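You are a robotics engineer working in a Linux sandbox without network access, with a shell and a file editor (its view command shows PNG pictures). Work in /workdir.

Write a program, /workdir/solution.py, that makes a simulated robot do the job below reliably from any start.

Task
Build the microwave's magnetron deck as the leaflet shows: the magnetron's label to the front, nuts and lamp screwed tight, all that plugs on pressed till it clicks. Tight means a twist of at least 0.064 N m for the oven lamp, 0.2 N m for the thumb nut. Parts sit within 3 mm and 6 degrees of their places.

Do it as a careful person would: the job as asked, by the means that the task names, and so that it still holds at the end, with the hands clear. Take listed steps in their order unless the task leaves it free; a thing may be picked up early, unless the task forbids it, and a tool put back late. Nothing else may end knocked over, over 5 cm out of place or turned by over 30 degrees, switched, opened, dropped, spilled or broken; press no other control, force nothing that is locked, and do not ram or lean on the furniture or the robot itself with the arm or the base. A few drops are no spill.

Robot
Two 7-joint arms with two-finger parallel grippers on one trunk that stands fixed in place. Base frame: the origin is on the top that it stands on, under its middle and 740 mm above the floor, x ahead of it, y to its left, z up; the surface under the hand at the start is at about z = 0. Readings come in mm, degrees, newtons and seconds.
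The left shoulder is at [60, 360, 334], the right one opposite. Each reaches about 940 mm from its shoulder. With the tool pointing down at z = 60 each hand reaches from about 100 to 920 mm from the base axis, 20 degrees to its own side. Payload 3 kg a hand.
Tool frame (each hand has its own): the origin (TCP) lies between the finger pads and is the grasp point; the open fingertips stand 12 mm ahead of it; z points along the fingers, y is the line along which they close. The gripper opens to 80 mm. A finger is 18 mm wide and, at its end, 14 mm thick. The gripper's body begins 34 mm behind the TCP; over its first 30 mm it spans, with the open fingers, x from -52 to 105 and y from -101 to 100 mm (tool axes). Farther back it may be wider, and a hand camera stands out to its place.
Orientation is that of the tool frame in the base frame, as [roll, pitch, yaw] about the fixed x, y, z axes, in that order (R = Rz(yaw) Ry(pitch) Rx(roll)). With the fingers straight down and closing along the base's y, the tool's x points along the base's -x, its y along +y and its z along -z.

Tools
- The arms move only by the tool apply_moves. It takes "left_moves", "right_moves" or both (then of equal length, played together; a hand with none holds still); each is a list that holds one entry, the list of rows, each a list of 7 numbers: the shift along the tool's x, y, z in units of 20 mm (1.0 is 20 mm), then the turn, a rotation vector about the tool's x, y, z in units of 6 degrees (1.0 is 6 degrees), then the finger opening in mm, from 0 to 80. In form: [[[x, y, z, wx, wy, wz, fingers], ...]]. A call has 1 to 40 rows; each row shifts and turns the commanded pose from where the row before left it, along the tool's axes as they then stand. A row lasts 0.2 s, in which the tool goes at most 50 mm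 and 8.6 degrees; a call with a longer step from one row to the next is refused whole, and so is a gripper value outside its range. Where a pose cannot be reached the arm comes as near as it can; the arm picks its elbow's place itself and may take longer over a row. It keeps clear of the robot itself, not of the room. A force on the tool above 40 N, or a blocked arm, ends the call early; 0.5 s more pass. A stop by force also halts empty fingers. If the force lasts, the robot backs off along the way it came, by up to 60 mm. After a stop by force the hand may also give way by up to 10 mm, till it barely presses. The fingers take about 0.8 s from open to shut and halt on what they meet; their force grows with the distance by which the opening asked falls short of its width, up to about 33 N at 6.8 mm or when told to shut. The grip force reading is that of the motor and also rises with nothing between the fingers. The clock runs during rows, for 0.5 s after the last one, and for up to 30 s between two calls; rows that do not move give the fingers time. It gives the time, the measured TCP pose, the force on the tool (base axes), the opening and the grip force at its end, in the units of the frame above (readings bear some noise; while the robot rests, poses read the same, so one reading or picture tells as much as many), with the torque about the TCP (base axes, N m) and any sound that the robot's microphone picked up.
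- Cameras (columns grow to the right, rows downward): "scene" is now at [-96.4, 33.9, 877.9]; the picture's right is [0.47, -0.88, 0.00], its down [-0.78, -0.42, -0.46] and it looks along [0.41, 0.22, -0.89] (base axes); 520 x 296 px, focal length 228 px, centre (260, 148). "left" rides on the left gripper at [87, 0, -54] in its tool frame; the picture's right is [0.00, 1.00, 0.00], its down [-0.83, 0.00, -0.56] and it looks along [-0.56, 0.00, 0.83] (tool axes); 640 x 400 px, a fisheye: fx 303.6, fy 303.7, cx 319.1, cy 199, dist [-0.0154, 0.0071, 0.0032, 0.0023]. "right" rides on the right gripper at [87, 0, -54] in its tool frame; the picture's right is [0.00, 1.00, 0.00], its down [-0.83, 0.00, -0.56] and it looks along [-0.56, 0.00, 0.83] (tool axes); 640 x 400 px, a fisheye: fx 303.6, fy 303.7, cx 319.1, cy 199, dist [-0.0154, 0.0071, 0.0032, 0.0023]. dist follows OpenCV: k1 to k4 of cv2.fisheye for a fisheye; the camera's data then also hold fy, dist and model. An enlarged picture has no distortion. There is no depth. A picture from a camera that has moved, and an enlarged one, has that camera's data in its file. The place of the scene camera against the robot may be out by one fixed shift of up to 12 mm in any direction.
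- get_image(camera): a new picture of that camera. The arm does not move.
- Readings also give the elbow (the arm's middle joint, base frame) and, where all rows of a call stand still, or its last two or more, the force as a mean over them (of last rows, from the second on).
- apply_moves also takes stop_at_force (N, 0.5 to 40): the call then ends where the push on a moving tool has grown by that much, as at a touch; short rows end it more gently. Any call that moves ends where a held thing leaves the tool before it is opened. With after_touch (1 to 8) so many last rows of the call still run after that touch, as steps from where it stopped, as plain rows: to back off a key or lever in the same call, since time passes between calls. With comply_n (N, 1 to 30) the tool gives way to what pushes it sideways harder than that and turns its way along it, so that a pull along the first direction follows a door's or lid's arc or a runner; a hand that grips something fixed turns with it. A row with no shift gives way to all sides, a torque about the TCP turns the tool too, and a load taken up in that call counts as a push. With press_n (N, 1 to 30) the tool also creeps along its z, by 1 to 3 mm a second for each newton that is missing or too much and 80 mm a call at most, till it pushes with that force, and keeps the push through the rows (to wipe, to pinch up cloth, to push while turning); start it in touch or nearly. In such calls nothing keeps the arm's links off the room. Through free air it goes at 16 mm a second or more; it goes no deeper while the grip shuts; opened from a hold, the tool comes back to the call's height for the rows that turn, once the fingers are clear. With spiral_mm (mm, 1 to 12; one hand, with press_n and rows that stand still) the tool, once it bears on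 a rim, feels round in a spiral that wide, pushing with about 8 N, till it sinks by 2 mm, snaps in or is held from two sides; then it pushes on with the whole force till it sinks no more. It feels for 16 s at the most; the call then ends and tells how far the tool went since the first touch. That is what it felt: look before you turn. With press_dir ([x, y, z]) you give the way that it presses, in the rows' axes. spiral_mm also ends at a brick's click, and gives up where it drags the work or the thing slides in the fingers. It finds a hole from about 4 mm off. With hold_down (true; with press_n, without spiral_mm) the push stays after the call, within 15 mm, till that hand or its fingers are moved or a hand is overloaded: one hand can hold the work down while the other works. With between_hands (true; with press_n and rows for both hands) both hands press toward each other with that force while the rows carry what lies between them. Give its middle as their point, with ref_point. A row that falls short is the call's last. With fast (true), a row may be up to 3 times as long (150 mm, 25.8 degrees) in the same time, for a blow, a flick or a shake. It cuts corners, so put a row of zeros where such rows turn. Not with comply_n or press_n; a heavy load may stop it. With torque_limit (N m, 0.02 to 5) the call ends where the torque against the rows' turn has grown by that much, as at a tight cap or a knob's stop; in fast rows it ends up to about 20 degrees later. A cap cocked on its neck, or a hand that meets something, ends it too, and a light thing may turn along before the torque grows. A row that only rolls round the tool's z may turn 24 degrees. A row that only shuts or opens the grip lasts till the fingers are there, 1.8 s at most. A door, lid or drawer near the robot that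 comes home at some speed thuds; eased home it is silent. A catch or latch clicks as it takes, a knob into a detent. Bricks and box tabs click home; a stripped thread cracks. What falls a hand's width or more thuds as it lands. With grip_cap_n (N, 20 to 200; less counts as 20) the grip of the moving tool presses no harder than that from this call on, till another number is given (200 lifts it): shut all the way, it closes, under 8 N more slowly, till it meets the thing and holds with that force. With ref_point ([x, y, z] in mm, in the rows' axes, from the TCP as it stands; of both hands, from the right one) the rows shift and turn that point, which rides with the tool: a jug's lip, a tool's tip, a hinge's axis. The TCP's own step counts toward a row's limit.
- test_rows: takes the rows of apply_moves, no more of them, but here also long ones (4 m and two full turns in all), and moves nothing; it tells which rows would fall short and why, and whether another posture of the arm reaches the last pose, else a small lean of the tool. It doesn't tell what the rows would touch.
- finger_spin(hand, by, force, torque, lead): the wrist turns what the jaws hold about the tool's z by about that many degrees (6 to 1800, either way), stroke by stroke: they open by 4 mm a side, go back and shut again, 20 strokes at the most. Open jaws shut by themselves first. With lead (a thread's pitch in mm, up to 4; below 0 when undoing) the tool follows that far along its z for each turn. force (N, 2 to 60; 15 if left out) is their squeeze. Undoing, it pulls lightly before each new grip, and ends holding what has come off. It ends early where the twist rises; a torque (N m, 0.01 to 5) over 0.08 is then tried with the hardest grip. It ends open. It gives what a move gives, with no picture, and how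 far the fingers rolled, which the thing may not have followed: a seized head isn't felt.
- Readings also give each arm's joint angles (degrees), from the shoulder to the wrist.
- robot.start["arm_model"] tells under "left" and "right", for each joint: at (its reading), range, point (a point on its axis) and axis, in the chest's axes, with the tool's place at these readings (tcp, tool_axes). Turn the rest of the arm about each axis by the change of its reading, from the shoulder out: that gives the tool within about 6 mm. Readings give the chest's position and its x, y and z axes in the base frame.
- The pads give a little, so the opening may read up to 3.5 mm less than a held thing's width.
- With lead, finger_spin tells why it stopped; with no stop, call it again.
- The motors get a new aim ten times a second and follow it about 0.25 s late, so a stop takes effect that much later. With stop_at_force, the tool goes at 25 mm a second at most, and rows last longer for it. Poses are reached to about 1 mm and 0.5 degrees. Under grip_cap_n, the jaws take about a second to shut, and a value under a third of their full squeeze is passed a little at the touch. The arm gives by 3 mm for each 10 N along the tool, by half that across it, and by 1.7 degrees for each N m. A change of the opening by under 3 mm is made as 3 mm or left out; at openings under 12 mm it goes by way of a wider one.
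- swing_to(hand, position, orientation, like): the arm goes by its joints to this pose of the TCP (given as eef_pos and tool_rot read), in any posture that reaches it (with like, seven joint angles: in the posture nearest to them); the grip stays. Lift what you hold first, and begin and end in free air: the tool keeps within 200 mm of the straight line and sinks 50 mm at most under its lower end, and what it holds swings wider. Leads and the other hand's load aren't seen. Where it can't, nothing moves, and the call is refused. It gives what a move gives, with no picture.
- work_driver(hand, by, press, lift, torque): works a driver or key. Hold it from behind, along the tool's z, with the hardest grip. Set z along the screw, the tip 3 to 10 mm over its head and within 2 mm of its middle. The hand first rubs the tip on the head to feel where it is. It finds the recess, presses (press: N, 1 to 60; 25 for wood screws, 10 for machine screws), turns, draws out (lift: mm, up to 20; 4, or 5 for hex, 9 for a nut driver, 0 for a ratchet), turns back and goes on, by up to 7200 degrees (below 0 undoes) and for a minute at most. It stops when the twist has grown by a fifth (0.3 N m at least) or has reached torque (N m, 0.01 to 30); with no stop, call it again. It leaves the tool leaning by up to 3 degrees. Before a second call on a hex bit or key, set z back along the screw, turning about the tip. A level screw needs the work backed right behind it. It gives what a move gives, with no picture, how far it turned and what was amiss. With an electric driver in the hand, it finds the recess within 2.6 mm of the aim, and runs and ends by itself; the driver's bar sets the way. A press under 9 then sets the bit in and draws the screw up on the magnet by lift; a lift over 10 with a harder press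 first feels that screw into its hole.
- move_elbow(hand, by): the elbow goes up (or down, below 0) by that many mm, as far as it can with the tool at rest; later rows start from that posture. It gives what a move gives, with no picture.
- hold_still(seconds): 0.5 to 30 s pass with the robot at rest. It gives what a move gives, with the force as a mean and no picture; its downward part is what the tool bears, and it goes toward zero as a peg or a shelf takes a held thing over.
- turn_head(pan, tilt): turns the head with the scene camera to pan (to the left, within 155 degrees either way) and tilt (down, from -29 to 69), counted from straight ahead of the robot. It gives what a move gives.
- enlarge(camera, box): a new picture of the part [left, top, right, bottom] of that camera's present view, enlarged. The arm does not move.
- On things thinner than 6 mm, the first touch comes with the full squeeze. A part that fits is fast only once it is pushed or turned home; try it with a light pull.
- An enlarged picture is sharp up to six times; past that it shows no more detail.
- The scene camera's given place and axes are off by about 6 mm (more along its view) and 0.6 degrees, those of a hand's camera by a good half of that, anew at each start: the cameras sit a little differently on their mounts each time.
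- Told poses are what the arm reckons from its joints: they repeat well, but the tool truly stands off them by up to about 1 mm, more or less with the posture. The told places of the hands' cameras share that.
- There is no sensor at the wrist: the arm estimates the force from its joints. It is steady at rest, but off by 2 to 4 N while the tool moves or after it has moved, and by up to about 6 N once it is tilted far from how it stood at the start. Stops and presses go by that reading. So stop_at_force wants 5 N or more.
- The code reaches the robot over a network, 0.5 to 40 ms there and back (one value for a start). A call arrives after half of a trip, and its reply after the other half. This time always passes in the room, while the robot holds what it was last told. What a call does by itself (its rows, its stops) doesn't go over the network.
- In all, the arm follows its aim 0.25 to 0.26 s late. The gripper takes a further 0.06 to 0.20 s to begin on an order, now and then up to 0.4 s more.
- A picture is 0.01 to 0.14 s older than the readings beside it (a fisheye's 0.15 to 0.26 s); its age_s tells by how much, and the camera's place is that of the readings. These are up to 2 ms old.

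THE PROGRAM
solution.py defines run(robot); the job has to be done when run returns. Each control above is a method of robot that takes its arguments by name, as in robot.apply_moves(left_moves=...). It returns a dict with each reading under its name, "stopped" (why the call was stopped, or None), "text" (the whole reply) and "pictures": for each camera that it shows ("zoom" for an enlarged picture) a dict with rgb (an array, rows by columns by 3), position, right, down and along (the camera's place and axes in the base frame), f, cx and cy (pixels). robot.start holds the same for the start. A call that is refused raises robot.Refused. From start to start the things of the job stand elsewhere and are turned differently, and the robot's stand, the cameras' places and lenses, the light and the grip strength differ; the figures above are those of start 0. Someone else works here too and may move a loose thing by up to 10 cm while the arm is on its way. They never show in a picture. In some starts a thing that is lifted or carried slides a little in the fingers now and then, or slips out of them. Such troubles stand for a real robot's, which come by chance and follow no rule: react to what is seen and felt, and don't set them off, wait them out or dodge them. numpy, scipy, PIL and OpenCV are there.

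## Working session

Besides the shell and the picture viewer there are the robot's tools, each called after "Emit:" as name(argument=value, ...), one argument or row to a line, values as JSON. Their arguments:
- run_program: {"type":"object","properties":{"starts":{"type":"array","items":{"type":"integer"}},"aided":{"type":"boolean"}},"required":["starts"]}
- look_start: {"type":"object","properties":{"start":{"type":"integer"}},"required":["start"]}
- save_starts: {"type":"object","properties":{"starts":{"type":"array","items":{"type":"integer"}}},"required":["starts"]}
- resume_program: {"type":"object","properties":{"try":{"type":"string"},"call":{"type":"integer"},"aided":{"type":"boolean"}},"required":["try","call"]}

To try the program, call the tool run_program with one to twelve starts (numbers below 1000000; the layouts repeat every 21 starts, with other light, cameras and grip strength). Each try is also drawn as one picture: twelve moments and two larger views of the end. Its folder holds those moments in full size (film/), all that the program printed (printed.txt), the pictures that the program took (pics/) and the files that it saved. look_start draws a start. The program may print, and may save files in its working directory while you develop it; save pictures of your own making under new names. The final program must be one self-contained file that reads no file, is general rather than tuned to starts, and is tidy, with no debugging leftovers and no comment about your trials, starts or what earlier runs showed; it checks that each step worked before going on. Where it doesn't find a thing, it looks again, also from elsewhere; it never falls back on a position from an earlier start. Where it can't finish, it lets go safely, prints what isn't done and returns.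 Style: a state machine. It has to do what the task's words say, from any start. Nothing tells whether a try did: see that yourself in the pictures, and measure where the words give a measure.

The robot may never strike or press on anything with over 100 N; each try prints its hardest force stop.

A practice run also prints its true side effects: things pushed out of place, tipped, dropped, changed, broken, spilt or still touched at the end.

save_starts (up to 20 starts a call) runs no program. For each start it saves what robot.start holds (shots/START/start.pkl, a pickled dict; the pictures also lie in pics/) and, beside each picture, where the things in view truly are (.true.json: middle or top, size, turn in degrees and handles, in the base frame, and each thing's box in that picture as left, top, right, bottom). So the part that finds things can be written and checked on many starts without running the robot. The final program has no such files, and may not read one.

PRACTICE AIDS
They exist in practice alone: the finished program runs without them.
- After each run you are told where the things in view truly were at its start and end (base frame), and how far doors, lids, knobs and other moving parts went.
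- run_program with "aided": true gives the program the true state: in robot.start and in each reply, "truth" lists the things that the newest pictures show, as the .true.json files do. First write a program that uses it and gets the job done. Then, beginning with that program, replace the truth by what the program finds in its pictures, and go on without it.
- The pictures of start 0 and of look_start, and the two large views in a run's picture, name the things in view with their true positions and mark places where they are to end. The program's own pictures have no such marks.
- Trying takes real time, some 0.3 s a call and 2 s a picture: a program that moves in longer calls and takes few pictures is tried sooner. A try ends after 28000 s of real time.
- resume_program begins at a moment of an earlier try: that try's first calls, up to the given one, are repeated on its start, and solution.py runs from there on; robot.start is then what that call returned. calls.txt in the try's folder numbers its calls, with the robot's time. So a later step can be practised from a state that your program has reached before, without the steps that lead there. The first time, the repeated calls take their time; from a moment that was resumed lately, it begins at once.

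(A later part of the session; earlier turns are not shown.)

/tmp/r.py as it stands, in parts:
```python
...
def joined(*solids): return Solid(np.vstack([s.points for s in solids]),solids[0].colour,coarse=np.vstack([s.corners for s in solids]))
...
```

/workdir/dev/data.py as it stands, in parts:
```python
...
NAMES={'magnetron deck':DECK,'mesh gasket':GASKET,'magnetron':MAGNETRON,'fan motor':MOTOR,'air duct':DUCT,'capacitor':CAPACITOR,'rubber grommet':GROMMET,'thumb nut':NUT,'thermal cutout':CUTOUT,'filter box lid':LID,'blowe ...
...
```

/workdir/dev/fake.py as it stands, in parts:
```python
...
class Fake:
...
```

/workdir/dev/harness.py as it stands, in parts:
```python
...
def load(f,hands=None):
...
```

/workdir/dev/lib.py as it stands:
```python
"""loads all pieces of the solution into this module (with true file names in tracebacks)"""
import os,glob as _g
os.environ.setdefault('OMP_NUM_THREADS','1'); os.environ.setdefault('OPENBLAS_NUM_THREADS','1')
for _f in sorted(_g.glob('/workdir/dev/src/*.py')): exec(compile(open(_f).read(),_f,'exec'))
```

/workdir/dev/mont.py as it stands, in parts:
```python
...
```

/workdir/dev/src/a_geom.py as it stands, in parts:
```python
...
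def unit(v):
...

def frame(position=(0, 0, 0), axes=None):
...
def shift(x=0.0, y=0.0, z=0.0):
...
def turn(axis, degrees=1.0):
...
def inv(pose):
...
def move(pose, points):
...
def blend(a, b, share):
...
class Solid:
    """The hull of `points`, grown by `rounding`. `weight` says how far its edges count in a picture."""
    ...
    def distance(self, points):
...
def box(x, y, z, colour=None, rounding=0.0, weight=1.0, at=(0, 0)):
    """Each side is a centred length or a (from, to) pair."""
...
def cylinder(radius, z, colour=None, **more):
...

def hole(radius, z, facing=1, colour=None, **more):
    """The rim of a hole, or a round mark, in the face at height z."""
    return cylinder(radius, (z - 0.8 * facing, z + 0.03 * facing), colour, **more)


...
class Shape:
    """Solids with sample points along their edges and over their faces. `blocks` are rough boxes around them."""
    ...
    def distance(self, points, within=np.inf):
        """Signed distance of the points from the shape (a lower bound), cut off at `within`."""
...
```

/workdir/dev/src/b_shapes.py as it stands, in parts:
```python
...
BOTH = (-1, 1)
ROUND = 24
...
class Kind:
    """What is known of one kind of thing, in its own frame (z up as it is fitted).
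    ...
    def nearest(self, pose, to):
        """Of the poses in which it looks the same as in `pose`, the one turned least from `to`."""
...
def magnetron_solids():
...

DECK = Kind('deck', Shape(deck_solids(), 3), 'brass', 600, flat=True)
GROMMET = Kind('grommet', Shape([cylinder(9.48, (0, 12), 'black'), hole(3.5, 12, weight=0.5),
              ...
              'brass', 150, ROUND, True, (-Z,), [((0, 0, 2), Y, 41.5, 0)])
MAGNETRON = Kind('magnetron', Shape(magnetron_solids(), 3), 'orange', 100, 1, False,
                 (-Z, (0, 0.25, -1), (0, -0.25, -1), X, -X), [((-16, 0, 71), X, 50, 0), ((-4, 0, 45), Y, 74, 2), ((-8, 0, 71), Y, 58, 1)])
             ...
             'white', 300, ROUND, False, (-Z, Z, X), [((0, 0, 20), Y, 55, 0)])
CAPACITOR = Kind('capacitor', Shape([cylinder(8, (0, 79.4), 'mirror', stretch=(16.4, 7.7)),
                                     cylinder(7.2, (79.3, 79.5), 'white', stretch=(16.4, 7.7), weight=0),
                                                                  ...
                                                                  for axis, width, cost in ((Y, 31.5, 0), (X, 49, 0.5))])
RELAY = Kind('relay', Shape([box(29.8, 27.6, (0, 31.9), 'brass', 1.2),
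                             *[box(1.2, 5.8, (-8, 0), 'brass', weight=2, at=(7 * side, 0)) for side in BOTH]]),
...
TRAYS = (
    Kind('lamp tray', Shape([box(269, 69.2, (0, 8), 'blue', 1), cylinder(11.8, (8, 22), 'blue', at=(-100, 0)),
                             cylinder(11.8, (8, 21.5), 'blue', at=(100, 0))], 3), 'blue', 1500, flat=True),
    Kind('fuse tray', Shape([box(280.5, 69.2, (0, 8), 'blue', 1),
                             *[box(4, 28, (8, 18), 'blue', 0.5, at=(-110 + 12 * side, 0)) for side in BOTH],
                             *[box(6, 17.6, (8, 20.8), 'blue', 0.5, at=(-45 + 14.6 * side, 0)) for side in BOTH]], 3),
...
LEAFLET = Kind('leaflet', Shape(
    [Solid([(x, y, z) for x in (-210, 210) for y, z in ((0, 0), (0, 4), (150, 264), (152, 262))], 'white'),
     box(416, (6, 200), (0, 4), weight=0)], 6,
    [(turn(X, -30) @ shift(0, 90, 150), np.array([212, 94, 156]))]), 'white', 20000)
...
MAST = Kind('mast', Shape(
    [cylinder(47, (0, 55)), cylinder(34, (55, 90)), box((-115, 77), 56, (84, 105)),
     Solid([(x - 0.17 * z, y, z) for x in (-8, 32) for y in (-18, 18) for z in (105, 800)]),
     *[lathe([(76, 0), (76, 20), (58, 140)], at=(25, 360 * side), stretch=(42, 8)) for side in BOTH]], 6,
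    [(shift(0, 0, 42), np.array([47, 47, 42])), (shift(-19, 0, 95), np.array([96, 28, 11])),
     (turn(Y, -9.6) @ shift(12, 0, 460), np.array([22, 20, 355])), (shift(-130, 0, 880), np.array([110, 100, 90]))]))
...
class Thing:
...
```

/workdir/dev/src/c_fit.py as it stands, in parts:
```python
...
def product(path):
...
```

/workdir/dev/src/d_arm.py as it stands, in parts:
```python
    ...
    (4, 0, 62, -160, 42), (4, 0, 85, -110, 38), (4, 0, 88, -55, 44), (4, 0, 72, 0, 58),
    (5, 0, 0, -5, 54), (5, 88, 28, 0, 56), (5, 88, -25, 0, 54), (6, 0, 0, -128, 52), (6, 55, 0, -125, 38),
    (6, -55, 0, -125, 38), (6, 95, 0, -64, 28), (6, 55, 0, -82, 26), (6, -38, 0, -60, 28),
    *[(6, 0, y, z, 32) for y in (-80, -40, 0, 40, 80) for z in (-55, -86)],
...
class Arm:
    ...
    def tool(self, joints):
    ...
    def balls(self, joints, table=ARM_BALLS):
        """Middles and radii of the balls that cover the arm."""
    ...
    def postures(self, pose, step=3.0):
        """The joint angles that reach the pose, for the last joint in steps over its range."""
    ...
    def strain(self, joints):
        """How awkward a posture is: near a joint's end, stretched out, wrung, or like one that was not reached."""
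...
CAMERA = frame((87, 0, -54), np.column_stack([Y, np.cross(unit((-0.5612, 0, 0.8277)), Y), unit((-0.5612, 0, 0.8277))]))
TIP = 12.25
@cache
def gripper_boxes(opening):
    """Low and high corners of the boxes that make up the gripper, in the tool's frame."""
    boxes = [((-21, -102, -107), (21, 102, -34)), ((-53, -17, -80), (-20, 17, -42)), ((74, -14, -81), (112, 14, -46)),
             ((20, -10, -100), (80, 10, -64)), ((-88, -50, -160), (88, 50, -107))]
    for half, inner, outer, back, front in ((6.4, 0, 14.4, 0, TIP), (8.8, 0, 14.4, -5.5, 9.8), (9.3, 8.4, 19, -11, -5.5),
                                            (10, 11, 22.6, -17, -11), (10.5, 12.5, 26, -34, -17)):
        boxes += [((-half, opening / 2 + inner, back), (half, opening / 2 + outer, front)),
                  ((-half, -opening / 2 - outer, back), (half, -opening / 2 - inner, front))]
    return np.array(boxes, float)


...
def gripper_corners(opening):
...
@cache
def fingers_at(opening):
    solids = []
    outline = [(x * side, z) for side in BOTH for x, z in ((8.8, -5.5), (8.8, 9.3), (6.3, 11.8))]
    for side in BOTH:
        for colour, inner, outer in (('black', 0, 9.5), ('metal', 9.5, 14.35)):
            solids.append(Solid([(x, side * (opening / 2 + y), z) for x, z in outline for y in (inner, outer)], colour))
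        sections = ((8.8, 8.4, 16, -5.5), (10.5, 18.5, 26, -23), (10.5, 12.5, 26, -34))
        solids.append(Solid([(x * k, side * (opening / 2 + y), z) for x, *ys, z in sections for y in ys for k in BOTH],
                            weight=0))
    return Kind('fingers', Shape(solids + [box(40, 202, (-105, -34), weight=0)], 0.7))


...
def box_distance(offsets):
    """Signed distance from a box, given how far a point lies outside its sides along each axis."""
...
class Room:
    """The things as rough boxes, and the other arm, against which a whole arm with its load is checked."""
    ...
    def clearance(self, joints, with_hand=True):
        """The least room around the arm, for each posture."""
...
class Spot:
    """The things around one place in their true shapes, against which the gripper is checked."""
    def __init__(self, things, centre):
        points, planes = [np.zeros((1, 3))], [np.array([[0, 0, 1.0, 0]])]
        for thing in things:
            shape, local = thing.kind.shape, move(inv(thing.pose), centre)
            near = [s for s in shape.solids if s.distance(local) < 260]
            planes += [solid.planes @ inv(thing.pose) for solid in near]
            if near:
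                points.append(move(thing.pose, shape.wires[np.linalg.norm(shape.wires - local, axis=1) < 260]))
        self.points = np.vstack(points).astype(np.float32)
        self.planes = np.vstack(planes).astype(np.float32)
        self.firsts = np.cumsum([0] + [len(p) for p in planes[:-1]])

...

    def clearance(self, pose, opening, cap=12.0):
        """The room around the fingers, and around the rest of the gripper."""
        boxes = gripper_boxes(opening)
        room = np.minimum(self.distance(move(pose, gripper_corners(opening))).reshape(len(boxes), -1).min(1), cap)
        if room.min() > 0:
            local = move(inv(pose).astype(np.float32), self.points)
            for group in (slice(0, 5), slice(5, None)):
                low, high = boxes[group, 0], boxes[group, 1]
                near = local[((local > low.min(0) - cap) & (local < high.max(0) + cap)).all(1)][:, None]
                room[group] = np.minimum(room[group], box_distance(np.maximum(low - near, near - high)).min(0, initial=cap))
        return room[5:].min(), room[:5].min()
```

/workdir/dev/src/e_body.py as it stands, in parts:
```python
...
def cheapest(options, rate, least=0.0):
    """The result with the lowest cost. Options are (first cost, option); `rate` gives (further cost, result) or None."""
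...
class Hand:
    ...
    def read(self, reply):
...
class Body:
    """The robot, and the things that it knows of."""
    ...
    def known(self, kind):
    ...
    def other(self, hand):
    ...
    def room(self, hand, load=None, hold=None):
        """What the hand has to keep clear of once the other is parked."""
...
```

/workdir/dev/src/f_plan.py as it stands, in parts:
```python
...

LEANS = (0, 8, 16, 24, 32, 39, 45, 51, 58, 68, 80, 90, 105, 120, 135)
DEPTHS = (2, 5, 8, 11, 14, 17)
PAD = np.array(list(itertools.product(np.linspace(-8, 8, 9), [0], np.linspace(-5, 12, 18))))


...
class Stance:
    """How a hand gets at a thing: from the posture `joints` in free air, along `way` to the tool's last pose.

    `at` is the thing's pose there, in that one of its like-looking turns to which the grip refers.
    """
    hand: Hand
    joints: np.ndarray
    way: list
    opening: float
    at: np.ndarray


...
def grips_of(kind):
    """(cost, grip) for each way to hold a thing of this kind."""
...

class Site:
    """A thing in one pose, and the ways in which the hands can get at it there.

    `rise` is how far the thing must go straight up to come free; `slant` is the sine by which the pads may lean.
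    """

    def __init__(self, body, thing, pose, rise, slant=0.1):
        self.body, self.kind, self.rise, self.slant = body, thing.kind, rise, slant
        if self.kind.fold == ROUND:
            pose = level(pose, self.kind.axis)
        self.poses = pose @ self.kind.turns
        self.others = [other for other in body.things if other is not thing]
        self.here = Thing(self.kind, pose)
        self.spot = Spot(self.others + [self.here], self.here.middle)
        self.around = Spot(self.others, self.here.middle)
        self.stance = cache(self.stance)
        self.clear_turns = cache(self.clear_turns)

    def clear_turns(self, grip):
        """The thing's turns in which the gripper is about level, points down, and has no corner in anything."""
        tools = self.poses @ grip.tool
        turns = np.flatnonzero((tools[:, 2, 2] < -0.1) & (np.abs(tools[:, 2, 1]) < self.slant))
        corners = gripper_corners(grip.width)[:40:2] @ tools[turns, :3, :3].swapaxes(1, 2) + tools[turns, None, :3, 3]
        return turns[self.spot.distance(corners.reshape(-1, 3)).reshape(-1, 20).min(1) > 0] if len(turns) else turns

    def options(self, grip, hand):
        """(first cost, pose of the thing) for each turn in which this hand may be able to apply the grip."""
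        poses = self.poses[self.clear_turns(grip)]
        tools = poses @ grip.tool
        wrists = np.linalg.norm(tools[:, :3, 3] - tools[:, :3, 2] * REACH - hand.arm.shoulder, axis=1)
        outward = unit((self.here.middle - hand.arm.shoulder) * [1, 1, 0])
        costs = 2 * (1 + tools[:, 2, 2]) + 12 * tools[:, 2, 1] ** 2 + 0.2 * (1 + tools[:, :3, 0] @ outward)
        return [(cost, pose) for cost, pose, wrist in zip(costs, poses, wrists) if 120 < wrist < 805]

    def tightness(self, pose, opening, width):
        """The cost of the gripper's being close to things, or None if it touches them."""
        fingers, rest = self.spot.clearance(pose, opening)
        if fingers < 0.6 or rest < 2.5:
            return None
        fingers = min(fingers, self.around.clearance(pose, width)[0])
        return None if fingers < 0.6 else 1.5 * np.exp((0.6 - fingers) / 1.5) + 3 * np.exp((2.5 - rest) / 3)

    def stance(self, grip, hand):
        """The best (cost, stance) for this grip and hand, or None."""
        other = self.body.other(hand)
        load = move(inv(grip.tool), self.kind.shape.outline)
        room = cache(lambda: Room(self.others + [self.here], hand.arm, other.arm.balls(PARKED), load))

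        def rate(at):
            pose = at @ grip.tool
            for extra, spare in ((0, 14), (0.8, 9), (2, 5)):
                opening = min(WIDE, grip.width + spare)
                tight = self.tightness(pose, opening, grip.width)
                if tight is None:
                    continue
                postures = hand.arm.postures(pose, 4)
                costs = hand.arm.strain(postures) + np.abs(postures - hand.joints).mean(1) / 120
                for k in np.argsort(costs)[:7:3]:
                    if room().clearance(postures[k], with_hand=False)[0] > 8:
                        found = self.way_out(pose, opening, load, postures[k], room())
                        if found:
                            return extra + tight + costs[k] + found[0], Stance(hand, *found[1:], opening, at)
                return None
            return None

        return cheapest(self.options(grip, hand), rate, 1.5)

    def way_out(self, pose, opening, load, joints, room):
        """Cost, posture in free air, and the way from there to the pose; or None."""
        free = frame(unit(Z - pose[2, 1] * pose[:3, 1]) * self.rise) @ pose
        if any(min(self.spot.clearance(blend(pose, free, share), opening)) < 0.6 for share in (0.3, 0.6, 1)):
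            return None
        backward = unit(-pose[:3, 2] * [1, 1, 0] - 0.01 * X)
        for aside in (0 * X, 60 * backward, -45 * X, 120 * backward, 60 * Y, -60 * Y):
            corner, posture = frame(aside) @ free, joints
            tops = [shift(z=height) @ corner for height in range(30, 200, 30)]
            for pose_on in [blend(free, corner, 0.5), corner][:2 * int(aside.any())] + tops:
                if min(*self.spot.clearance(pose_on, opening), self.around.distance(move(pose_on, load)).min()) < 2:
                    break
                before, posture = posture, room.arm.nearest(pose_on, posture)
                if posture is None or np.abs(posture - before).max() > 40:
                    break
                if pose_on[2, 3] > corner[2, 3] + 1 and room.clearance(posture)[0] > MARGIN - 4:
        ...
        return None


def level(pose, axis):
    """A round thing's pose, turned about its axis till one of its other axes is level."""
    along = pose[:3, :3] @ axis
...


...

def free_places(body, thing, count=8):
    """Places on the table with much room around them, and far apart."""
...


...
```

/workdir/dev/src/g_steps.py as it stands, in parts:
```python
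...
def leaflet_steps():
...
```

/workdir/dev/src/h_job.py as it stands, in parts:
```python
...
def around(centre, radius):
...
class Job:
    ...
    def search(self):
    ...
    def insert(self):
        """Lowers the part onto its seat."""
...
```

```bash
cd /workdir/dev; cat > /tmp/p.py <<'E'
import sys; sys.path.insert(0,'/workdir/dev')
from lib import *
import pickle,re
out=pickle.load(open('/workdir/runs/019_start3/probe.pkl','rb')); print(out[0][4][:700]); print(out[80][4][:500])
st=pickle.load(open('/workdir/shots/1/start.pkl','rb')); H={s:Hand(s,st) for s in('left','right')}
xs=list(range(330,120,-6)); line={}
for side,y,lean,yaw,t,q,qo in out:
    m=re.search(r'rows? (\d+)',t); k=int(m.group(1))-2 if m else len(xs)
    arm=H[side].arm; o=H['left' if side=='right' else 'right'].arm
    if k<=0: s='   --   '
    else:
        x=xs[k-1]; pose=shift(x,y,64)@turn(Z,yaw)@DOWN@turn(Y,lean); room=Room([Thing(WALL,shift(2000)@turn(Z,-90))],arm,o.balls(qo)); ps=arm.postures(pose,3)
        c=room.clearance(ps,with_hand=False) if len(ps) else [np.nan]; s='%3d(%3.0f)%s'%(x,np.max(c),'' if 'meet' in t else '*')
    line.setdefault((side,y,lean),[]).append(s)
print(list(range(0,360,30)))
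for k,v in line.items(): print(k[0][0],k[1],'%3d'%k[2],' '.join(v))
E
python3 /tmp/p.py
```

```text
left hand would fall short: row 1, 2, 3, 4, 5, 6, 7, 8, 9, 10, 11, 12, 13, 14, 15, 16, 17, 18, 19, 20, 21, 22, 23, 24, 25, 26, 27, 28, 29, 30, 31, 32, 33, 34, 35, 36 (row 1: the arm would meet the robot's body; short by 51.0 mm and 5.0 degrees; no clear posture reaches the last pose from here)
right hand would fall short: row 1, 2, 3, 4, 5, 6, 7, 8, 9, 10, 11, 12, 13, 14, 15, 16, 17, 18, 19, 20, 21, 22, 23, 24, 25, 26, 27, 28, 29, 30, 31, 32, 33, 34, 35, 36 (row 1: joint 7 at its end (1 is at the shoulder); short by 73.0 mm and 42.0 degrees; no clear posture reaches the last pose from here)
[0, 30, 60, 90, 120, 150, 180, 210, 240, 270, 300, 330]
l 345 -16    --       --       --    294( 64)* 276( 76) 294( 81) 276(109)* 258( 89)* 276( 66)* 294( 61)*    --       --   
l 345   0 300( 60)* 300( 83)* 300( 80)* 300( 68)* 300( 87)*    --       --    300(107)* 300( 80)* 300( 68)* 300( 87)* 300( 75)*
l 345  16 258( 44) 258( 62)* 276( 66)* 294( 61)*    --       --       --       --       --    294( 64)* 276( 76) 258( 55)*
l 390 -16    --       --       --       --    282( 69) 294(119) 282( 71)* 258( 95)* 264( 72)* 288( 62)*    --       --   
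l 390   0 294( 57)* 294( 67)* 294( 86)* 294( 65)* 294( 73)*    --       --    306(108)* 294( 86)* 294( 65)* 294( 73)* 294( 84)*
l 390  16 252( 41)* 252( 47)* 264( 72)* 288( 62)*    --       --       --       --       --       --    282( 69) 264( 74)
r 345 -16 288(  9) 252(  8) 264( 16) 264( 16) 234( 19) 204( 21) 198( 14)    --       --       --       --    282(-35)
r 345   0 270( 12) 246( 17) 252( 14) 264( 14) 246( 18) 216( -0) 216( -7)    --       --       --    300( 58) 258(  0)
r 345  16 246( 12) 228( 15)    --       --    264(-15) 258(-16)    --       --       --       --    240( 24) 234( 11)
r 390 -16 282(-13) 276(  7) 252( 17) 264( 13) 246( 15) 204( 14)    --       --       --       --       --       --   
r 390   0 270( 14) 264(  8) 228(-15) 258(  8) 258(  8) 228(-15) 216(-27)    --       --       --    318(-31) 240(-31)
r 390  16    --       --       --       --       --       --       --       --       --       --    252( 20) 210( -4)
```

```bash
cd /workdir/dev; cat > /tmp/p.py <<'E'
import sys; sys.path.insert(0,'/workdir/dev')
from data import *
for k in range(20):
    ts={}
    for f in glob.glob(f'/workdir/shots/{k}/pics/*.true.json'):
        d=json.load(open(f))
        for t in (d if isinstance(d,list) else d.get('things')): ts[(t['name'],tuple(t['centre']))]=t
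    d=[t for t in ts.values() if t['name']=='magnetron deck'][0]; P=shift(*d['centre'][:2])@turn(Z,d['yaw']); n=move(P,[-110,-75,0]); l=move(P,[-190,-50,0])
    print(k,d['centre'][:2],d['yaw'],'nut',n[:2].round(),'r',np.hypot(n[0]-60,n[1]-360).round(),'lamp r',np.hypot(l[0]-60,l[1]-360).round())
E
python3 /tmp/p.py; python3 - <<'E'
import pickle
st=pickle.load(open('/workdir/shots/1/start.pkl','rb')); print(st['arm_model']['left']['range'])
E
python3 mont.py 2 800 ../start0/pics/000_scene.png ../runs/019_start3/film/*00*.png 2>&1 | tail -1; ls ../runs/019_start3/film
```

```text
0 [280.0, 250.0] -90.0 nut [205. 360.] r 145.0 lamp r 188.0
1 [310.0, 58.0] -94.0 nut [243. 173.] r 262.0 lamp r 240.0
2 [261.0, 49.0] -87.0 nut [180. 155.] r 238.0 lamp r 188.0
3 [306.0, 275.0] -91.0 nut [233. 386.] r 175.0 lamp r 226.0
4 [292.0, 135.0] -91.0 nut [219. 246.] r 195.0 lamp r 188.0
5 [313.0, 50.0] -90.0 nut [238. 160.] r 268.0 lamp r 236.0
6 [297.0, 155.0] -87.0 nut [216. 261.] r 185.0 lamp r 178.0
7 [253.0, 54.0] -97.0 nut [192. 172.] r 229.0 lamp r 200.0
8 [309.0, -40.0] -90.0 nut [234.  70.] r 338.0 lamp r 289.0
9 [307.0, 279.0] -92.0 nut [236. 392.] r 179.0 lamp r 232.0
10 [266.0, 164.0] -99.0 nut [209. 284.] r 167.0 lamp r 186.0
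11 [269.0, 69.0] -95.0 nut [204. 185.] r 226.0 lamp r 201.0
12 [313.0, 150.0] -90.0 nut [238. 260.] r 204.0 lamp r 204.0
13 [315.0, 56.0] -91.0 nut [242. 167.] r 265.0 lamp r 237.0
14 [269.0, 99.0] -88.0 nut [190. 206.] r 201.0 lamp r 169.0
15 [298.0, 147.0] -91.0 nut [225. 258.] r 194.0 lamp r 193.0
16 [309.0, 233.0] -91.0 nut [236. 344.] r 177.0 lamp r 212.0
17 [313.0, 266.0] -90.0 nut [238. 376.] r 179.0 lamp r 225.0
18 [284.0, 255.0] -87.0 nut [203. 361.] r 143.0 lamp r 184.0
19 [313.0, -50.0] -90.0 nut [238.  60.] r 349.0 lamp r 299.0
[[-164.0, 164.0], [-99.0, 99.0], [-164.0, 164.0], [6.0, 174.0], [-164.0, 164.0], [-33.0, 179.0], [-209.0, 119.0]]
00_0s.png
01_0s.png
02_7s.png
03_7s.png
04_13s.png
05_13s.png
06_18s.png
07_18s.png
08_25s.png
09_25s.png
10_27s.png
11_27s.png
```

```bash
cd /workdir/dev; cp -r src src_v1; python3 - <<'E'
import re
s=open('src/a_geom.py').read()
s=s.replace('''def hole(radius, z''','''def joined(first, second):
    """The hull of two solids."""
    return Solid(np.vstack([first.points, second.points]), first.colour,
                 coarse=np.vstack([first.corners, second.corners]))


def hole(radius, z''',1)
open('src/a_geom.py','w').write(s)
s=open('src/b_shapes.py').read()
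a=s.index("CAPACITOR = Kind("); b=s.index("RELAY = Kind(")
s=s[:a]+'''CAPACITOR = Kind('capacitor', Shape(capacitor_solids(), 2), 'black', 90, 1, False, (-Z, Y, -Y, -X, X),
                 [((0, 0, z), axis, width, cost + abs(z - 66) / 12)
                  for z in (66, 42) for axis, width, cost in ((Y, 31.5, 0), (X, 49.7, 1.5))])
'''+s[b:]
s=s.replace('''DECK = Kind(''','''def capacitor_solids():
    can = joined(cylinder(13.4, (0, 78.6), 'mirror', at=(11.5, 0), stretch=(0, 2.4)),
                 cylinder(7.5, (0, 78.6), at=(-17.3, 0), stretch=(0, 8.3)))
    return [can, box(27.8, 11.9, (79, 88.6), 'black', 1.2), box(40, 24, (78.5, 78.7), 'white', weight=0),
            *[box(24.3, 0.8, (33.6, 63.9), 'white', at=(0, 15.5 * side)) for side in BOTH]]


DECK = Kind(''',1)
s=s.replace("MAGNETRON = Kind('magnetron', Shape(magnetron_solids(), 3), 'orange', 100, 1, False,",
"""MAGNETRON = Kind('magnetron', Shape(magnetron_solids(), 3, [(shift(z=33), np.array([43, 37, 53])),
                                                            (shift(z=2), np.array([24, 90, 2]))]),
                 'orange', 100, 1, False,""")
open('src/b_shapes.py','w').write(s)

s=open('src/f_plan.py').read()
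a=s.index("class Site:"); b=s.index("def level(")
s=s[:a]+'''class Site:
    """A thing in one pose, and the ways in which the hands can get at it there.

    `rise` is how far the thing must go straight up to come free; `slant` is the sine by which the pads may lean.
    A round thing is tried at every `notch` degrees.
    """

    def __init__(self, body, thing, pose, rise, slant=0.1, notch=15):
        self.body, self.kind, self.rise, self.slant = body, thing.kind, rise, slant
        self.poses = pose @ self.kind.turns
        if self.kind.fold == ROUND:
            pose = level(pose, self.kind.axis)
            self.poses = np.array([pose @ side @ turn(self.kind.axis, -degrees)
                                   for side in self.kind.turns[::ROUND] for degrees in range(0, 360, notch)])
        self.others = [other for other in body.things if other is not thing]
        self.here = Thing(self.kind, pose)
        self.spot = Spot(self.others + [self.here], self.here.middle)
        self.around = Spot(self.others, self.here.middle)
        for name in ('clear_turns', 'fit', 'room', 'stance'):
            setattr(self, name, cache(getattr(self, name)))

    def clear_turns(self, grip):
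        """The thing's turns in which the gripper is about level, points down, and has no corner in anything."""
        tools = self.poses @ grip.tool
        turns = np.flatnonzero((tools[:, 2, 2] < -0.1) & (np.abs(tools[:, 2, 1]) < self.slant))
        corners = gripper_corners(grip.width)[:40:2] @ tools[turns, :3, :3].swapaxes(1, 2) + tools[turns, None, :3, 3]
        return turns[self.spot.distance(corners.reshape(-1, 3)).reshape(-1, 20).min(1) > 0] if len(turns) else turns

    def options(self, grip, hand):
        """(first cost, turn) for each turn in which this hand may be able to apply the grip."""
        turns = self.clear_turns(grip)
        tools = self.poses[turns] @ grip.tool
        wrists = np.linalg.norm(tools[:, :3, 3] - tools[:, :3, 2] * REACH - hand.arm.shoulder, axis=1)
        outward = unit((self.here.middle - hand.arm.shoulder) * [1, 1, 0])
        costs = 2 * (1 + tools[:, 2, 2]) + 12 * tools[:, 2, 1] ** 2 + 0.2 * (1 + tools[:, :3, 0] @ outward)
        return [(cost, index) for cost, index, wrist in zip(costs, turns, wrists) if 120 < wrist < 805]

    def tightness(self, pose, opening, width):
        """The cost of the gripper's being close to things, or None if it touches them."""
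        fingers, rest = self.spot.clearance(pose, opening)
        if fingers < 0.8 or rest < 2.5:
            return None
        fingers = min(fingers, self.around.clearance(pose, width)[0])
        return None if fingers < 0.8 else 3 * np.exp((0.8 - fingers) / 1.5) + 3 * np.exp((2.5 - rest) / 3)

    def fit(self, grip, index):
        """The cost of this grip in this turn, and how wide the fingers can open there; or None."""
        for extra, spare in ((0, 14), (0.8, 9), (2, 5)):
            opening = min(WIDE, grip.width + spare)
            tight = self.tightness(self.poses[index] @ grip.tool, opening, grip.width)
            if tight is not None:
                return extra + tight, opening
        return None

    def room(self, grip, hand):
        return Room(self.others + [self.here], hand.arm, self.body.other(hand).arm.balls(PARKED),
                    move(inv(grip.tool), self.kind.shape.outline))

    def stance_in(self, grip, hand, index):
        """The best (cost, stance) for this grip and hand in this turn, or None."""
        if not self.fit(grip, index):
            return None
        (tight, opening), pose, room = self.fit(grip, index), self.poses[index] @ grip.tool, self.room(grip, hand)
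        postures = hand.arm.postures(pose, 4)
        costs = hand.arm.strain(postures) + np.abs(postures - hand.joints).mean(1) / 120
        ranked = np.argsort(costs)[:40]
        ranked = ranked[room.clearance(postures[ranked], with_hand=False) > 8] if len(ranked) else ranked
        for k in ranked[:9:4]:
            found = self.way_out(pose, opening, grip, postures[k], room)
            if found:
                return tight + costs[k] + found[0], Stance(hand, *found[1:], postures[k], opening, self.poses[index])
        return None

    def stance(self, grip, hand):
        """The best (cost, stance) for this grip and hand, or None."""
        return cheapest(self.options(grip, hand), lambda index: self.stance_in(grip, hand, index), 1.5)

    def way_out(self, pose, opening, grip, joints, room):
        """Cost, posture in free air, and the way from there to the pose; or None."""
        free = frame(unit(Z - pose[2, 1] * pose[:3, 1]) * self.rise) @ pose
        if any(min(self.spot.clearance(blend(pose, free, share), opening)) < 0.6 for share in (0.3, 0.6, 1)):
            return None
        load = move(inv(grip.tool), self.kind.shape.outline)
        backward = unit(-pose[:3, 2] * [1, 1, 0] - 0.01 * X)
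        outward = unit((pose[:3, 3] - room.arm.shoulder) * [1, 1, 0])
        for aside, drift in ((0 * X, 0 * X), (60 * backward, 0 * X), (0 * X, outward), (-45 * X, 0 * X),
                             (120 * backward, 0 * X), (60 * Y, 0 * X), (-60 * Y, 0 * X)):
            way, posture = [free, pose], joints
            for step in [aside / 2] * 2 * int(aside.any()) + [30 * (Z + drift * (k > 1)) for k in range(6)]:
                way.insert(0, frame(step) @ way[0])
                if min(*self.spot.clearance(way[0], opening), self.around.distance(move(way[0], load)).min()) < 2:
                    break
                before, posture = posture, room.arm.nearest(way[0], posture)
                if posture is None or np.abs(posture - before).max() > 40 or room.clearance(posture, False)[0] < 5:
                    break
                if step[2] > 0 and room.clearance(posture)[0] > MARGIN - 4:
                    return np.linalg.norm(aside) / 40 + drift.any() + 0.5 * room.arm.strain(posture), posture, way
        return None


'''+s[b:]
s=s.replace('''    way: list
    opening: float''','''    way: list
    inner: np.ndarray
    opening: float''')
s=s.replace("along `way` to the tool's last pose.","along `way` to the posture `inner`.")
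s=s.replace('''def free_places(''','''def best_stroke(body, thing, seat, rise):
    """The cheapest (cost, (grip, stance, degrees)) by which a hand can turn a round thing clockwise, or None."""
    site = Site(body, thing, seat, rise, notch=NOTCH)
    count, options = len(site.poses), []
    for (cost, grip), hand in itertools.product(grips_of(thing.kind), body.hands):
        firsts = {index: first for first, index in site.options(grip, hand)} if abs(grip.lean) < 35 else {}
        for index, first in firsts.items():
            notches = next(k for k in range(31) if k == 30 or (index + k + 1) % count not in firsts)
            if notches:
                options.append((cost + first + 120 / notches, (grip, hand, index, notches)))

    def rate(option):
        grip, hand, index, most = option
        fits = list(itertools.takewhile(bool, (site.fit(grip, (index + k) % count) for k in range(most + 1))))
        found = len(fits) > 1 and site.stance_in(grip, hand, index)
        if not found:
            return None
        cost, stance = found
        posture, rated = stance.inner, []
        for k in range(1, len(fits)):
            before, posture = posture, hand.arm.nearest(site.poses[(index + k) % count] @ grip.tool, posture)
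            if posture is None or np.abs(posture - before).max() > 4 * NOTCH or site.room(grip, hand).clearance(posture, False)[0] < 8:
                break
            tight = max(fit[0] for fit in fits[:k + 1]) - fits[0][0]
            rated.append((cost + tight + hand.arm.strain(posture) + 120 / k - 120 / most, k))
        if not rated:
            return None
        cost, notches = min(rated)
        stance.opening = min(fit[1] for fit in fits[:notches + 1])
        return cost, (grip, stance, notches * NOTCH)

    return cheapest(options, rate, 4.0)


def free_places(''')
s=s.replace("DEPTHS = (2, 5, 8, 11, 14, 17)\n","DEPTHS = (2, 5, 8, 11, 14, 17)\nNOTCH = 5\n")
open('src/f_plan.py','w').write(s)
E
cat > tstroke.py <<'E'
from data import *
from fake import Fake
import sys
K={k.name:k for k in list(NAMES.values())+list(TRAYS)+[LEAFLET,MAST]}
b=Body(Fake(0))
for h in b.hands: h.joints=PARKED
for a in sys.argv[2:]:
    x,y,yaw=map(float,a.split(',')); D=shift(x,y)@turn(Z,yaw); steps=leaflet_steps(); out=[]
    for i in map(int,sys.argv[1].split(',')):
        b.things=[Thing(MAST,np.eye(4)),Thing(DECK,D)]
        for st in steps[:i]: b.things.append(Thing(st.kind,b.known(st.base)[0].pose@st.seat))
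        st=steps[i]; t0=time.time(); r=best_stroke(b,Thing(st.kind,np.eye(4)),D@st.seat,st.entry+6)
        if r: g,s,d=r[1]; T=s.way[-1]; out.append('%d: %.0f %s lean %d z %.0f yaw %.0f span %d open %.0f %s way %d [%.0fs]'%(i,r[0],s.hand.side[0],g.lean,g.tool[2,3],np.degrees(np.arctan2(T[1,0],T[0,0])),d,s.opening,s.inner.round().astype(int),len(s.way),time.time()-t0))
        else: out.append('%d: NONE [%.0fs]'%(i,time.time()-t0))
    print(a,*out,sep='\n   ' if len(out)>1 else ' ',flush=True)
E
python3 tstroke.py 5,6,7,8,17 310,58,-94 & python3 tstroke.py 5 280,250,-90 280,205,-90 280,150,-90 310,220,-90 306,275,-91 306,230,-91 309,233,-91 266,164,-99 > /tmp/o.txt; wait; cat /tmp/o.txt
```

```text
310,58,-94
   5: 15 r lean 16 z 21 yaw 40 span 80 open 40 [  70   27   -1  130  -40   11 -113] way 5 [5s]
   6: 12 r lean 32 z 19 yaw -135 span 95 open 40 [ 38  57  26  74 -14  85  19] way 5 [2s]
   7: 11 l lean 0 z 15 yaw 40 span 90 open 34 [ 36  18  21 152 -32  12 -53] way 4 [32s]
   8: 10 r lean 8 z 18 yaw -120 span 130 open 34 [ 27  24  19 136 -20  30   3] way 4 [15s]
   17: 25 r lean -24 z 39 yaw 120 span 50 open 39 [-147  -72 -117   82  -72   91 -193] way 6 [9s]
280,250,-90 5: NONE [0s]
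280,205,-90 5: NONE [0s]
280,150,-90 5: NONE [1s]
310,220,-90 5: NONE [1s]
306,275,-91 5: NONE [1s]
306,230,-91 5: NONE [1s]
309,233,-91 5: NONE [1s]
266,164,-99 5: NONE [1s]
```

```bash
cd /workdir/dev; cat > /tmp/p.py <<'E'
import sys; sys.path.insert(0,'/workdir/dev')
from data import *
from fake import Fake
b=Body(Fake(0))
for h in b.hands: h.joints=PARKED
x,y,yaw=map(float,sys.argv[1].split(',')); D=shift(x,y)@turn(Z,yaw); steps=leaflet_steps(); i=5
b.things=[Thing(MAST,np.eye(4)),Thing(DECK,D)]
for st in steps[:i]: b.things.append(Thing(st.kind,b.known(st.base)[0].pose@st.seat))
site=Site(b,Thing(NUT,np.eye(4)),D@steps[i].seat,21,notch=5)
yw=lambda T:int(round(np.degrees(np.arctan2(T[1,0],T[0,0]))))%360
gs=[g for c,g in grips_of(NUT) if -33<g.lean<46 and np.linalg.norm(g.tool[:3,3]-[0,0,10])>7]
for g in sorted(gs,key=lambda g:(g.lean,g.tool[2,3])):
    for h in b.hands:
        s=['.']*72
        for c,k in site.options(g,h):
            T=site.poses[k]@g.tool; j=yw(T)//5
            if not site.fit(g,k): continue
            ps=h.arm.postures(T,4)
            if not len(ps): s[j]='u'; continue
            c=site.room(g,h).clearance(ps,False).max()
            s[j]='x' if c<-20 else 'y' if c<-5 else 'z' if c<8 else '#' if site.stance_in(g,h,k) else 'w'
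        if set(s)-set('.ux'): print('%3d %2.0f %s'%(g.lean,np.linalg.norm(g.tool[:3,3]-[0,0,10]),h.side[0]),''.join(s))
print('         '+''.join('%-6d'%k for k in range(0,360,30)))
E
python3 /tmp/p.py 280,150,-90
```

```text
-16  8 l ......................................uyy...............................
-16 11 l ......................................uxy...............................
  0 11 l ...................................................................ww...
  0 11 r ...................................................................zz...
  8  8 l ...................................................................w....
  8  8 r ...................................................................y....
  8 11 l ..................................................................yw....
  8 11 r ..................................................................yy....
 16 11 l ..uxy............................................................u......
 45 11 l ............#...........................................................
 45 11 r ............z...........................................................
         0     30    60    90    120   150   180   210   240   270   300   330   
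```

```bash
cd /workdir/dev; python3 - <<'E'
s=open('/tmp/p.py').read()
s=s.replace("if -33<g.lean<46 and np.linalg.norm(g.tool[:3,3]-[0,0,10])>7","if -46<g.lean<91 and np.linalg.norm(g.tool[:3,3]-[0,0,10])>10")
s=s.replace("if set(s)-set('.ux')","if set(s)-set('.') and h.side[0] in sys.argv[2]")
open('/tmp/p.py','w').write(s)
E
python3 /tmp/p.py 310,58,-90 r; python3 /tmp/p.py 306,275,-90 l
```

```text
-45 11 r ...............................xxyzwwwwwwwwww####.......................
-39 11 r .........................xxxxxxxxyz#ww#zwwwww###........................
-32 11 r ..........................xxxxxyyyz############.........................
-24 11 r ...........................zzyzzzz#############.........................
-16 11 r .............................#################..........................
  0 11 r ...................................................................##...
  8 11 r ..................................................................##....
 16 11 r ##########.......................................................#######
 24 11 r ###########....................................................zzyzzzz##
 32 11 r ###########...................................................xxxxxyyyz#
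 39 11 r ############.................................................xxxxxxxxyz#
 45 11 r #############......................................................xxyz#
 51 11 r #############.......................................................xyz#
 58 11 r #############u......................................................xyw#
 68 11 r zz###zyyyyyyzu.......................................................www
         0     30    60    90    120   150   180   210   240   270   300   330   
  0 11 l ...................................................................##...
  8 11 l ..................................................................yy....
 16 11 l ..u.....................................................................
         0     30    60    90    120   150   180   210   240   270   300   330   
```

```bash
cd /workdir/dev; python3 mont.py 3 600 ../runs/006_start0/g0_80.png ../runs/006_start0/g90_80.png ../runs/006_start0/g-90_80.png ../runs/006_start0/g45_80.png ../runs/006_start0/gwide.png ../runs/018_start1/film/05*.png || ls ../runs/00[456]*/
```

```text
(no output)
```

View /tmp/m.png

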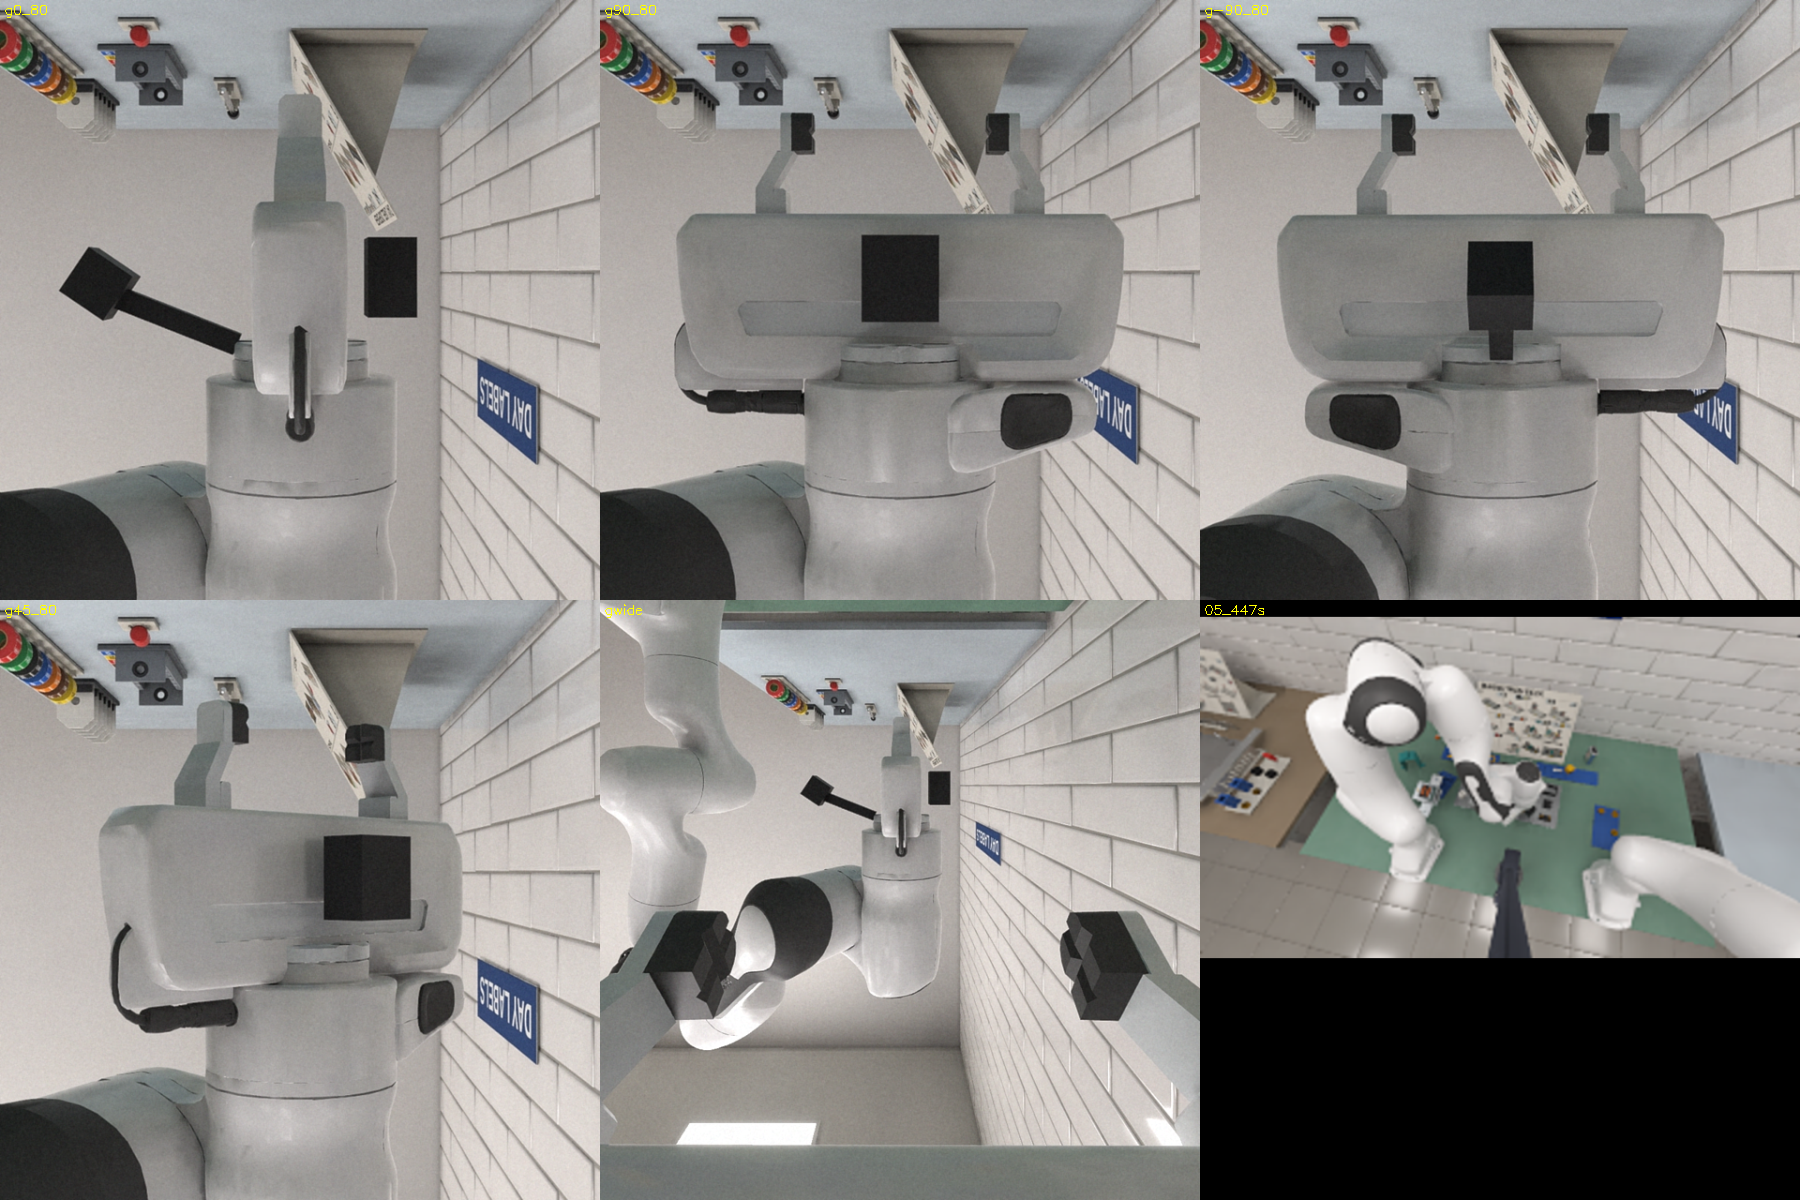

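```bash
cd /workdir/dev; python3 - <<'E'
s=open('src/d_arm.py').read()
s=s.replace("""(6, 0, 0, -128, 52), (6, 55, 0, -125, 38),
    (6, -55, 0, -125, 38), (6, 95, 0, -64, 28), (6, 55, 0, -82, 26), (6, -38, 0, -60, 28),""","""(6, 0, 0, -130, 49), (6, 0, 70, -122, 30),
    (6, 0, -70, -122, 30), (6, 93, 0, -64, 24), (6, 52, 0, -86, 20), (6, -38, 0, -60, 28),""")
a=s.index("@cache\ndef gripper_boxes"); b=s.index("@cache\ndef fingers_at")
s=s[:a]+'''@cache
def gripper_parts(opening):
    """The fingers, the body and the camera: each as its pose in the tool's frame and its boxes' low and high corners."""
    fingers = []
    for half, inner, outer, back, front in ((7.2, 0, 14.4, 0, TIP), (9, 0, 14.4, -5.5, 10.5), (9.3, 8.4, 19, -11, -5.5),
                                            (10, 11, 22.6, -17, -11), (10.5, 12.5, 26, -34, -17)):
        fingers += [((-half, opening / 2 + inner, back), (half, opening / 2 + outer, front)),
                    ((-half, -opening / 2 - outer, back), (half, -opening / 2 - inner, front))]
    body = [((-20.5, -102, -150), (20.5, 102, -34)), ((-53, -17, -80), (-20, 17, -42)), ((20, -7, -104), (82, 7, -66)),
            ((-45, -32, -160), (45, 32, -106))]
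    camera = [((-13.3, -13.3, -24.7), (13.3, 13.3, 1.9))]
    return [(pose, np.array(boxes, float)) for pose, boxes in ((np.eye(4), fingers), (np.eye(4), body), (CAMERA, camera))]


@cache
def gripper_corners(opening):
    ends = list(itertools.product((False, True), repeat=3))
    return [move(pose, np.where(ends, boxes[:, :1], boxes[:, 1:]).reshape(-1, 3)) for pose, boxes in gripper_parts(opening)]


'''+s[b:]
a=s.index("    def clearance(self, pose, opening, cap")
s=s[:a]+'''    def clearance(self, pose, opening, cap=10.0):
        """The room around the fingers, and around the rest of the gripper."""
        room = []
        for (mount, boxes), corners in zip(gripper_parts(opening), gripper_corners(opening)):
            low, high = boxes[:, 0], boxes[:, 1]
            local = move(inv(pose @ mount).astype(np.float32), self.points)
            near = local[((local > low.min(0) - cap) & (local < high.max(0) + cap)).all(1)][:, None]
            room.append(min(self.distance(move(pose, corners)).min(),
                            box_distance(np.maximum(low - near, near - high)).min(initial=cap)))
        return room[0], min(room[1:])


'''
s=s.replace("np.linalg.norm(shape.wires - local, axis=1) < 260","np.linalg.norm(shape.wires - local, axis=1) < 230").replace("s.distance(local) < 260","s.distance(local) < 230")
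open('src/d_arm.py','w').write(s)
s=open('src/f_plan.py').read()
s=s.replace("corners = gripper_corners(grip.width)[:40:2] @ tools","corners = np.vstack(gripper_corners(grip.width)[1:])[::2] @ tools")
s=s.replace("LEANS = (0, 8, 16, 24,","LEANS = (0, 7, 13, 18, 24,")
s=s.replace("rest < 2.5:","rest < 1.5:").replace("3 * np.exp((2.5 - rest) / 3)","4 * np.exp((1.5 - rest) / 3)")
s=s.replace("NOTCH = 5","NOTCH = 2.5")
open('src/f_plan.py','w').write(s)
s=open('/tmp/p.py').read()
s=s.replace("notch=5)","notch=5)").replace("-46<g.lean<91","-25<g.lean<60")
open('/tmp/p.py','w').write(s)
E
python3 /tmp/p.py 306,275,-90 lr;  python3 /tmp/p.py 280,250,-90 lr; python3 /tmp/p.py 280,150,-90 lr
```

```text
-24 11 l ..............................uu.............uu.........................
-24 11 r ..............................xx.............xx.........................
-18 11 l ............................uuuu............uuu.........................
-18 11 r ............................xxxx............yyz.........................
-13 11 l .............................uuu............uuu.........................
-13 11 r .............................xxx............yzz.........................
 -7 11 l ..............................................y.........................
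 -7 11 r ..............................................y.........................
  0 11 l .........w.........................................................##...
  0 11 r .........y.........................................................yy...
  7 11 l .........yy.......................................................yyy...
  7 11 r .........yy.......................................................xxx...
 13 11 l uuuuuuuuuuu......................................................uuuuuuu
 13 11 r xxxxxxyyyzz......................................................xxxxxxx
 18 11 l uuuuuuuuuuu.....................................................uuuuuuuu
 18 11 r xxxxxxyyyyz.....................................................xxxxxxxx
 24 11 l .....uuuuuu.......................................................uuuuuu
 24 11 r xxxxxxxxxxx.......................................................xxxxxx
         0     30    60    90    120   150   180   210   240   270   300   330   
  0 11 l .........w.........................................................ww...
  0 11 r .........y.........................................................yy...
  7 11 l ..................................................................uuu...
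  7 11 r ..................................................................xxx...
 13 11 l ....uuuu.........................................................uuuu...
 13 11 r xxxxxxxx.........................................................xxxxxxx
 18 11 r ......x...........................................................x.....
         0     30    60    90    120   150   180   210   240   270   300   330   
-24 11 l ....................................uuu.................................
-24 11 r ....................................xxx.................................
-18 11 l ...................................uuuux................................
-18 11 r ...................................xxxxx................................
-13 11 l ...................................uuuxyy...............................
-13 11 r ...................................xxxxxy...............................
  0 11 l ...................................................................ww...
  0 11 r ...................................................................##...
  7 11 l ..................................................................##w...
  7 11 r ..................................................................yyy...
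 13 11 l uuxyy............................................................uuuuuuu
 13 11 r xxxxy............................................................xxxxxxx
 18 11 l uuux............................................................uuuuuuuu
 18 11 r xxxx............................................................xxxxxxxx
 24 11 l uuu............................................................uu.uuuuuu
 24 11 r xxx............................................................xxxxxxxxx
 32 11 l u......................................................................u
 32 11 r x......................................................................x
 45 11 l ............#...........................................................
 45 11 r ............z...........................................................
 51 11 l ...........##...........................................................
 51 11 r ...........yz...........................................................
 58 11 l ...........###..........................................................
 58 11 r ...........yzz..........................................................
         0     30    60    90    120   150   180   210   240   270   300   330   
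```

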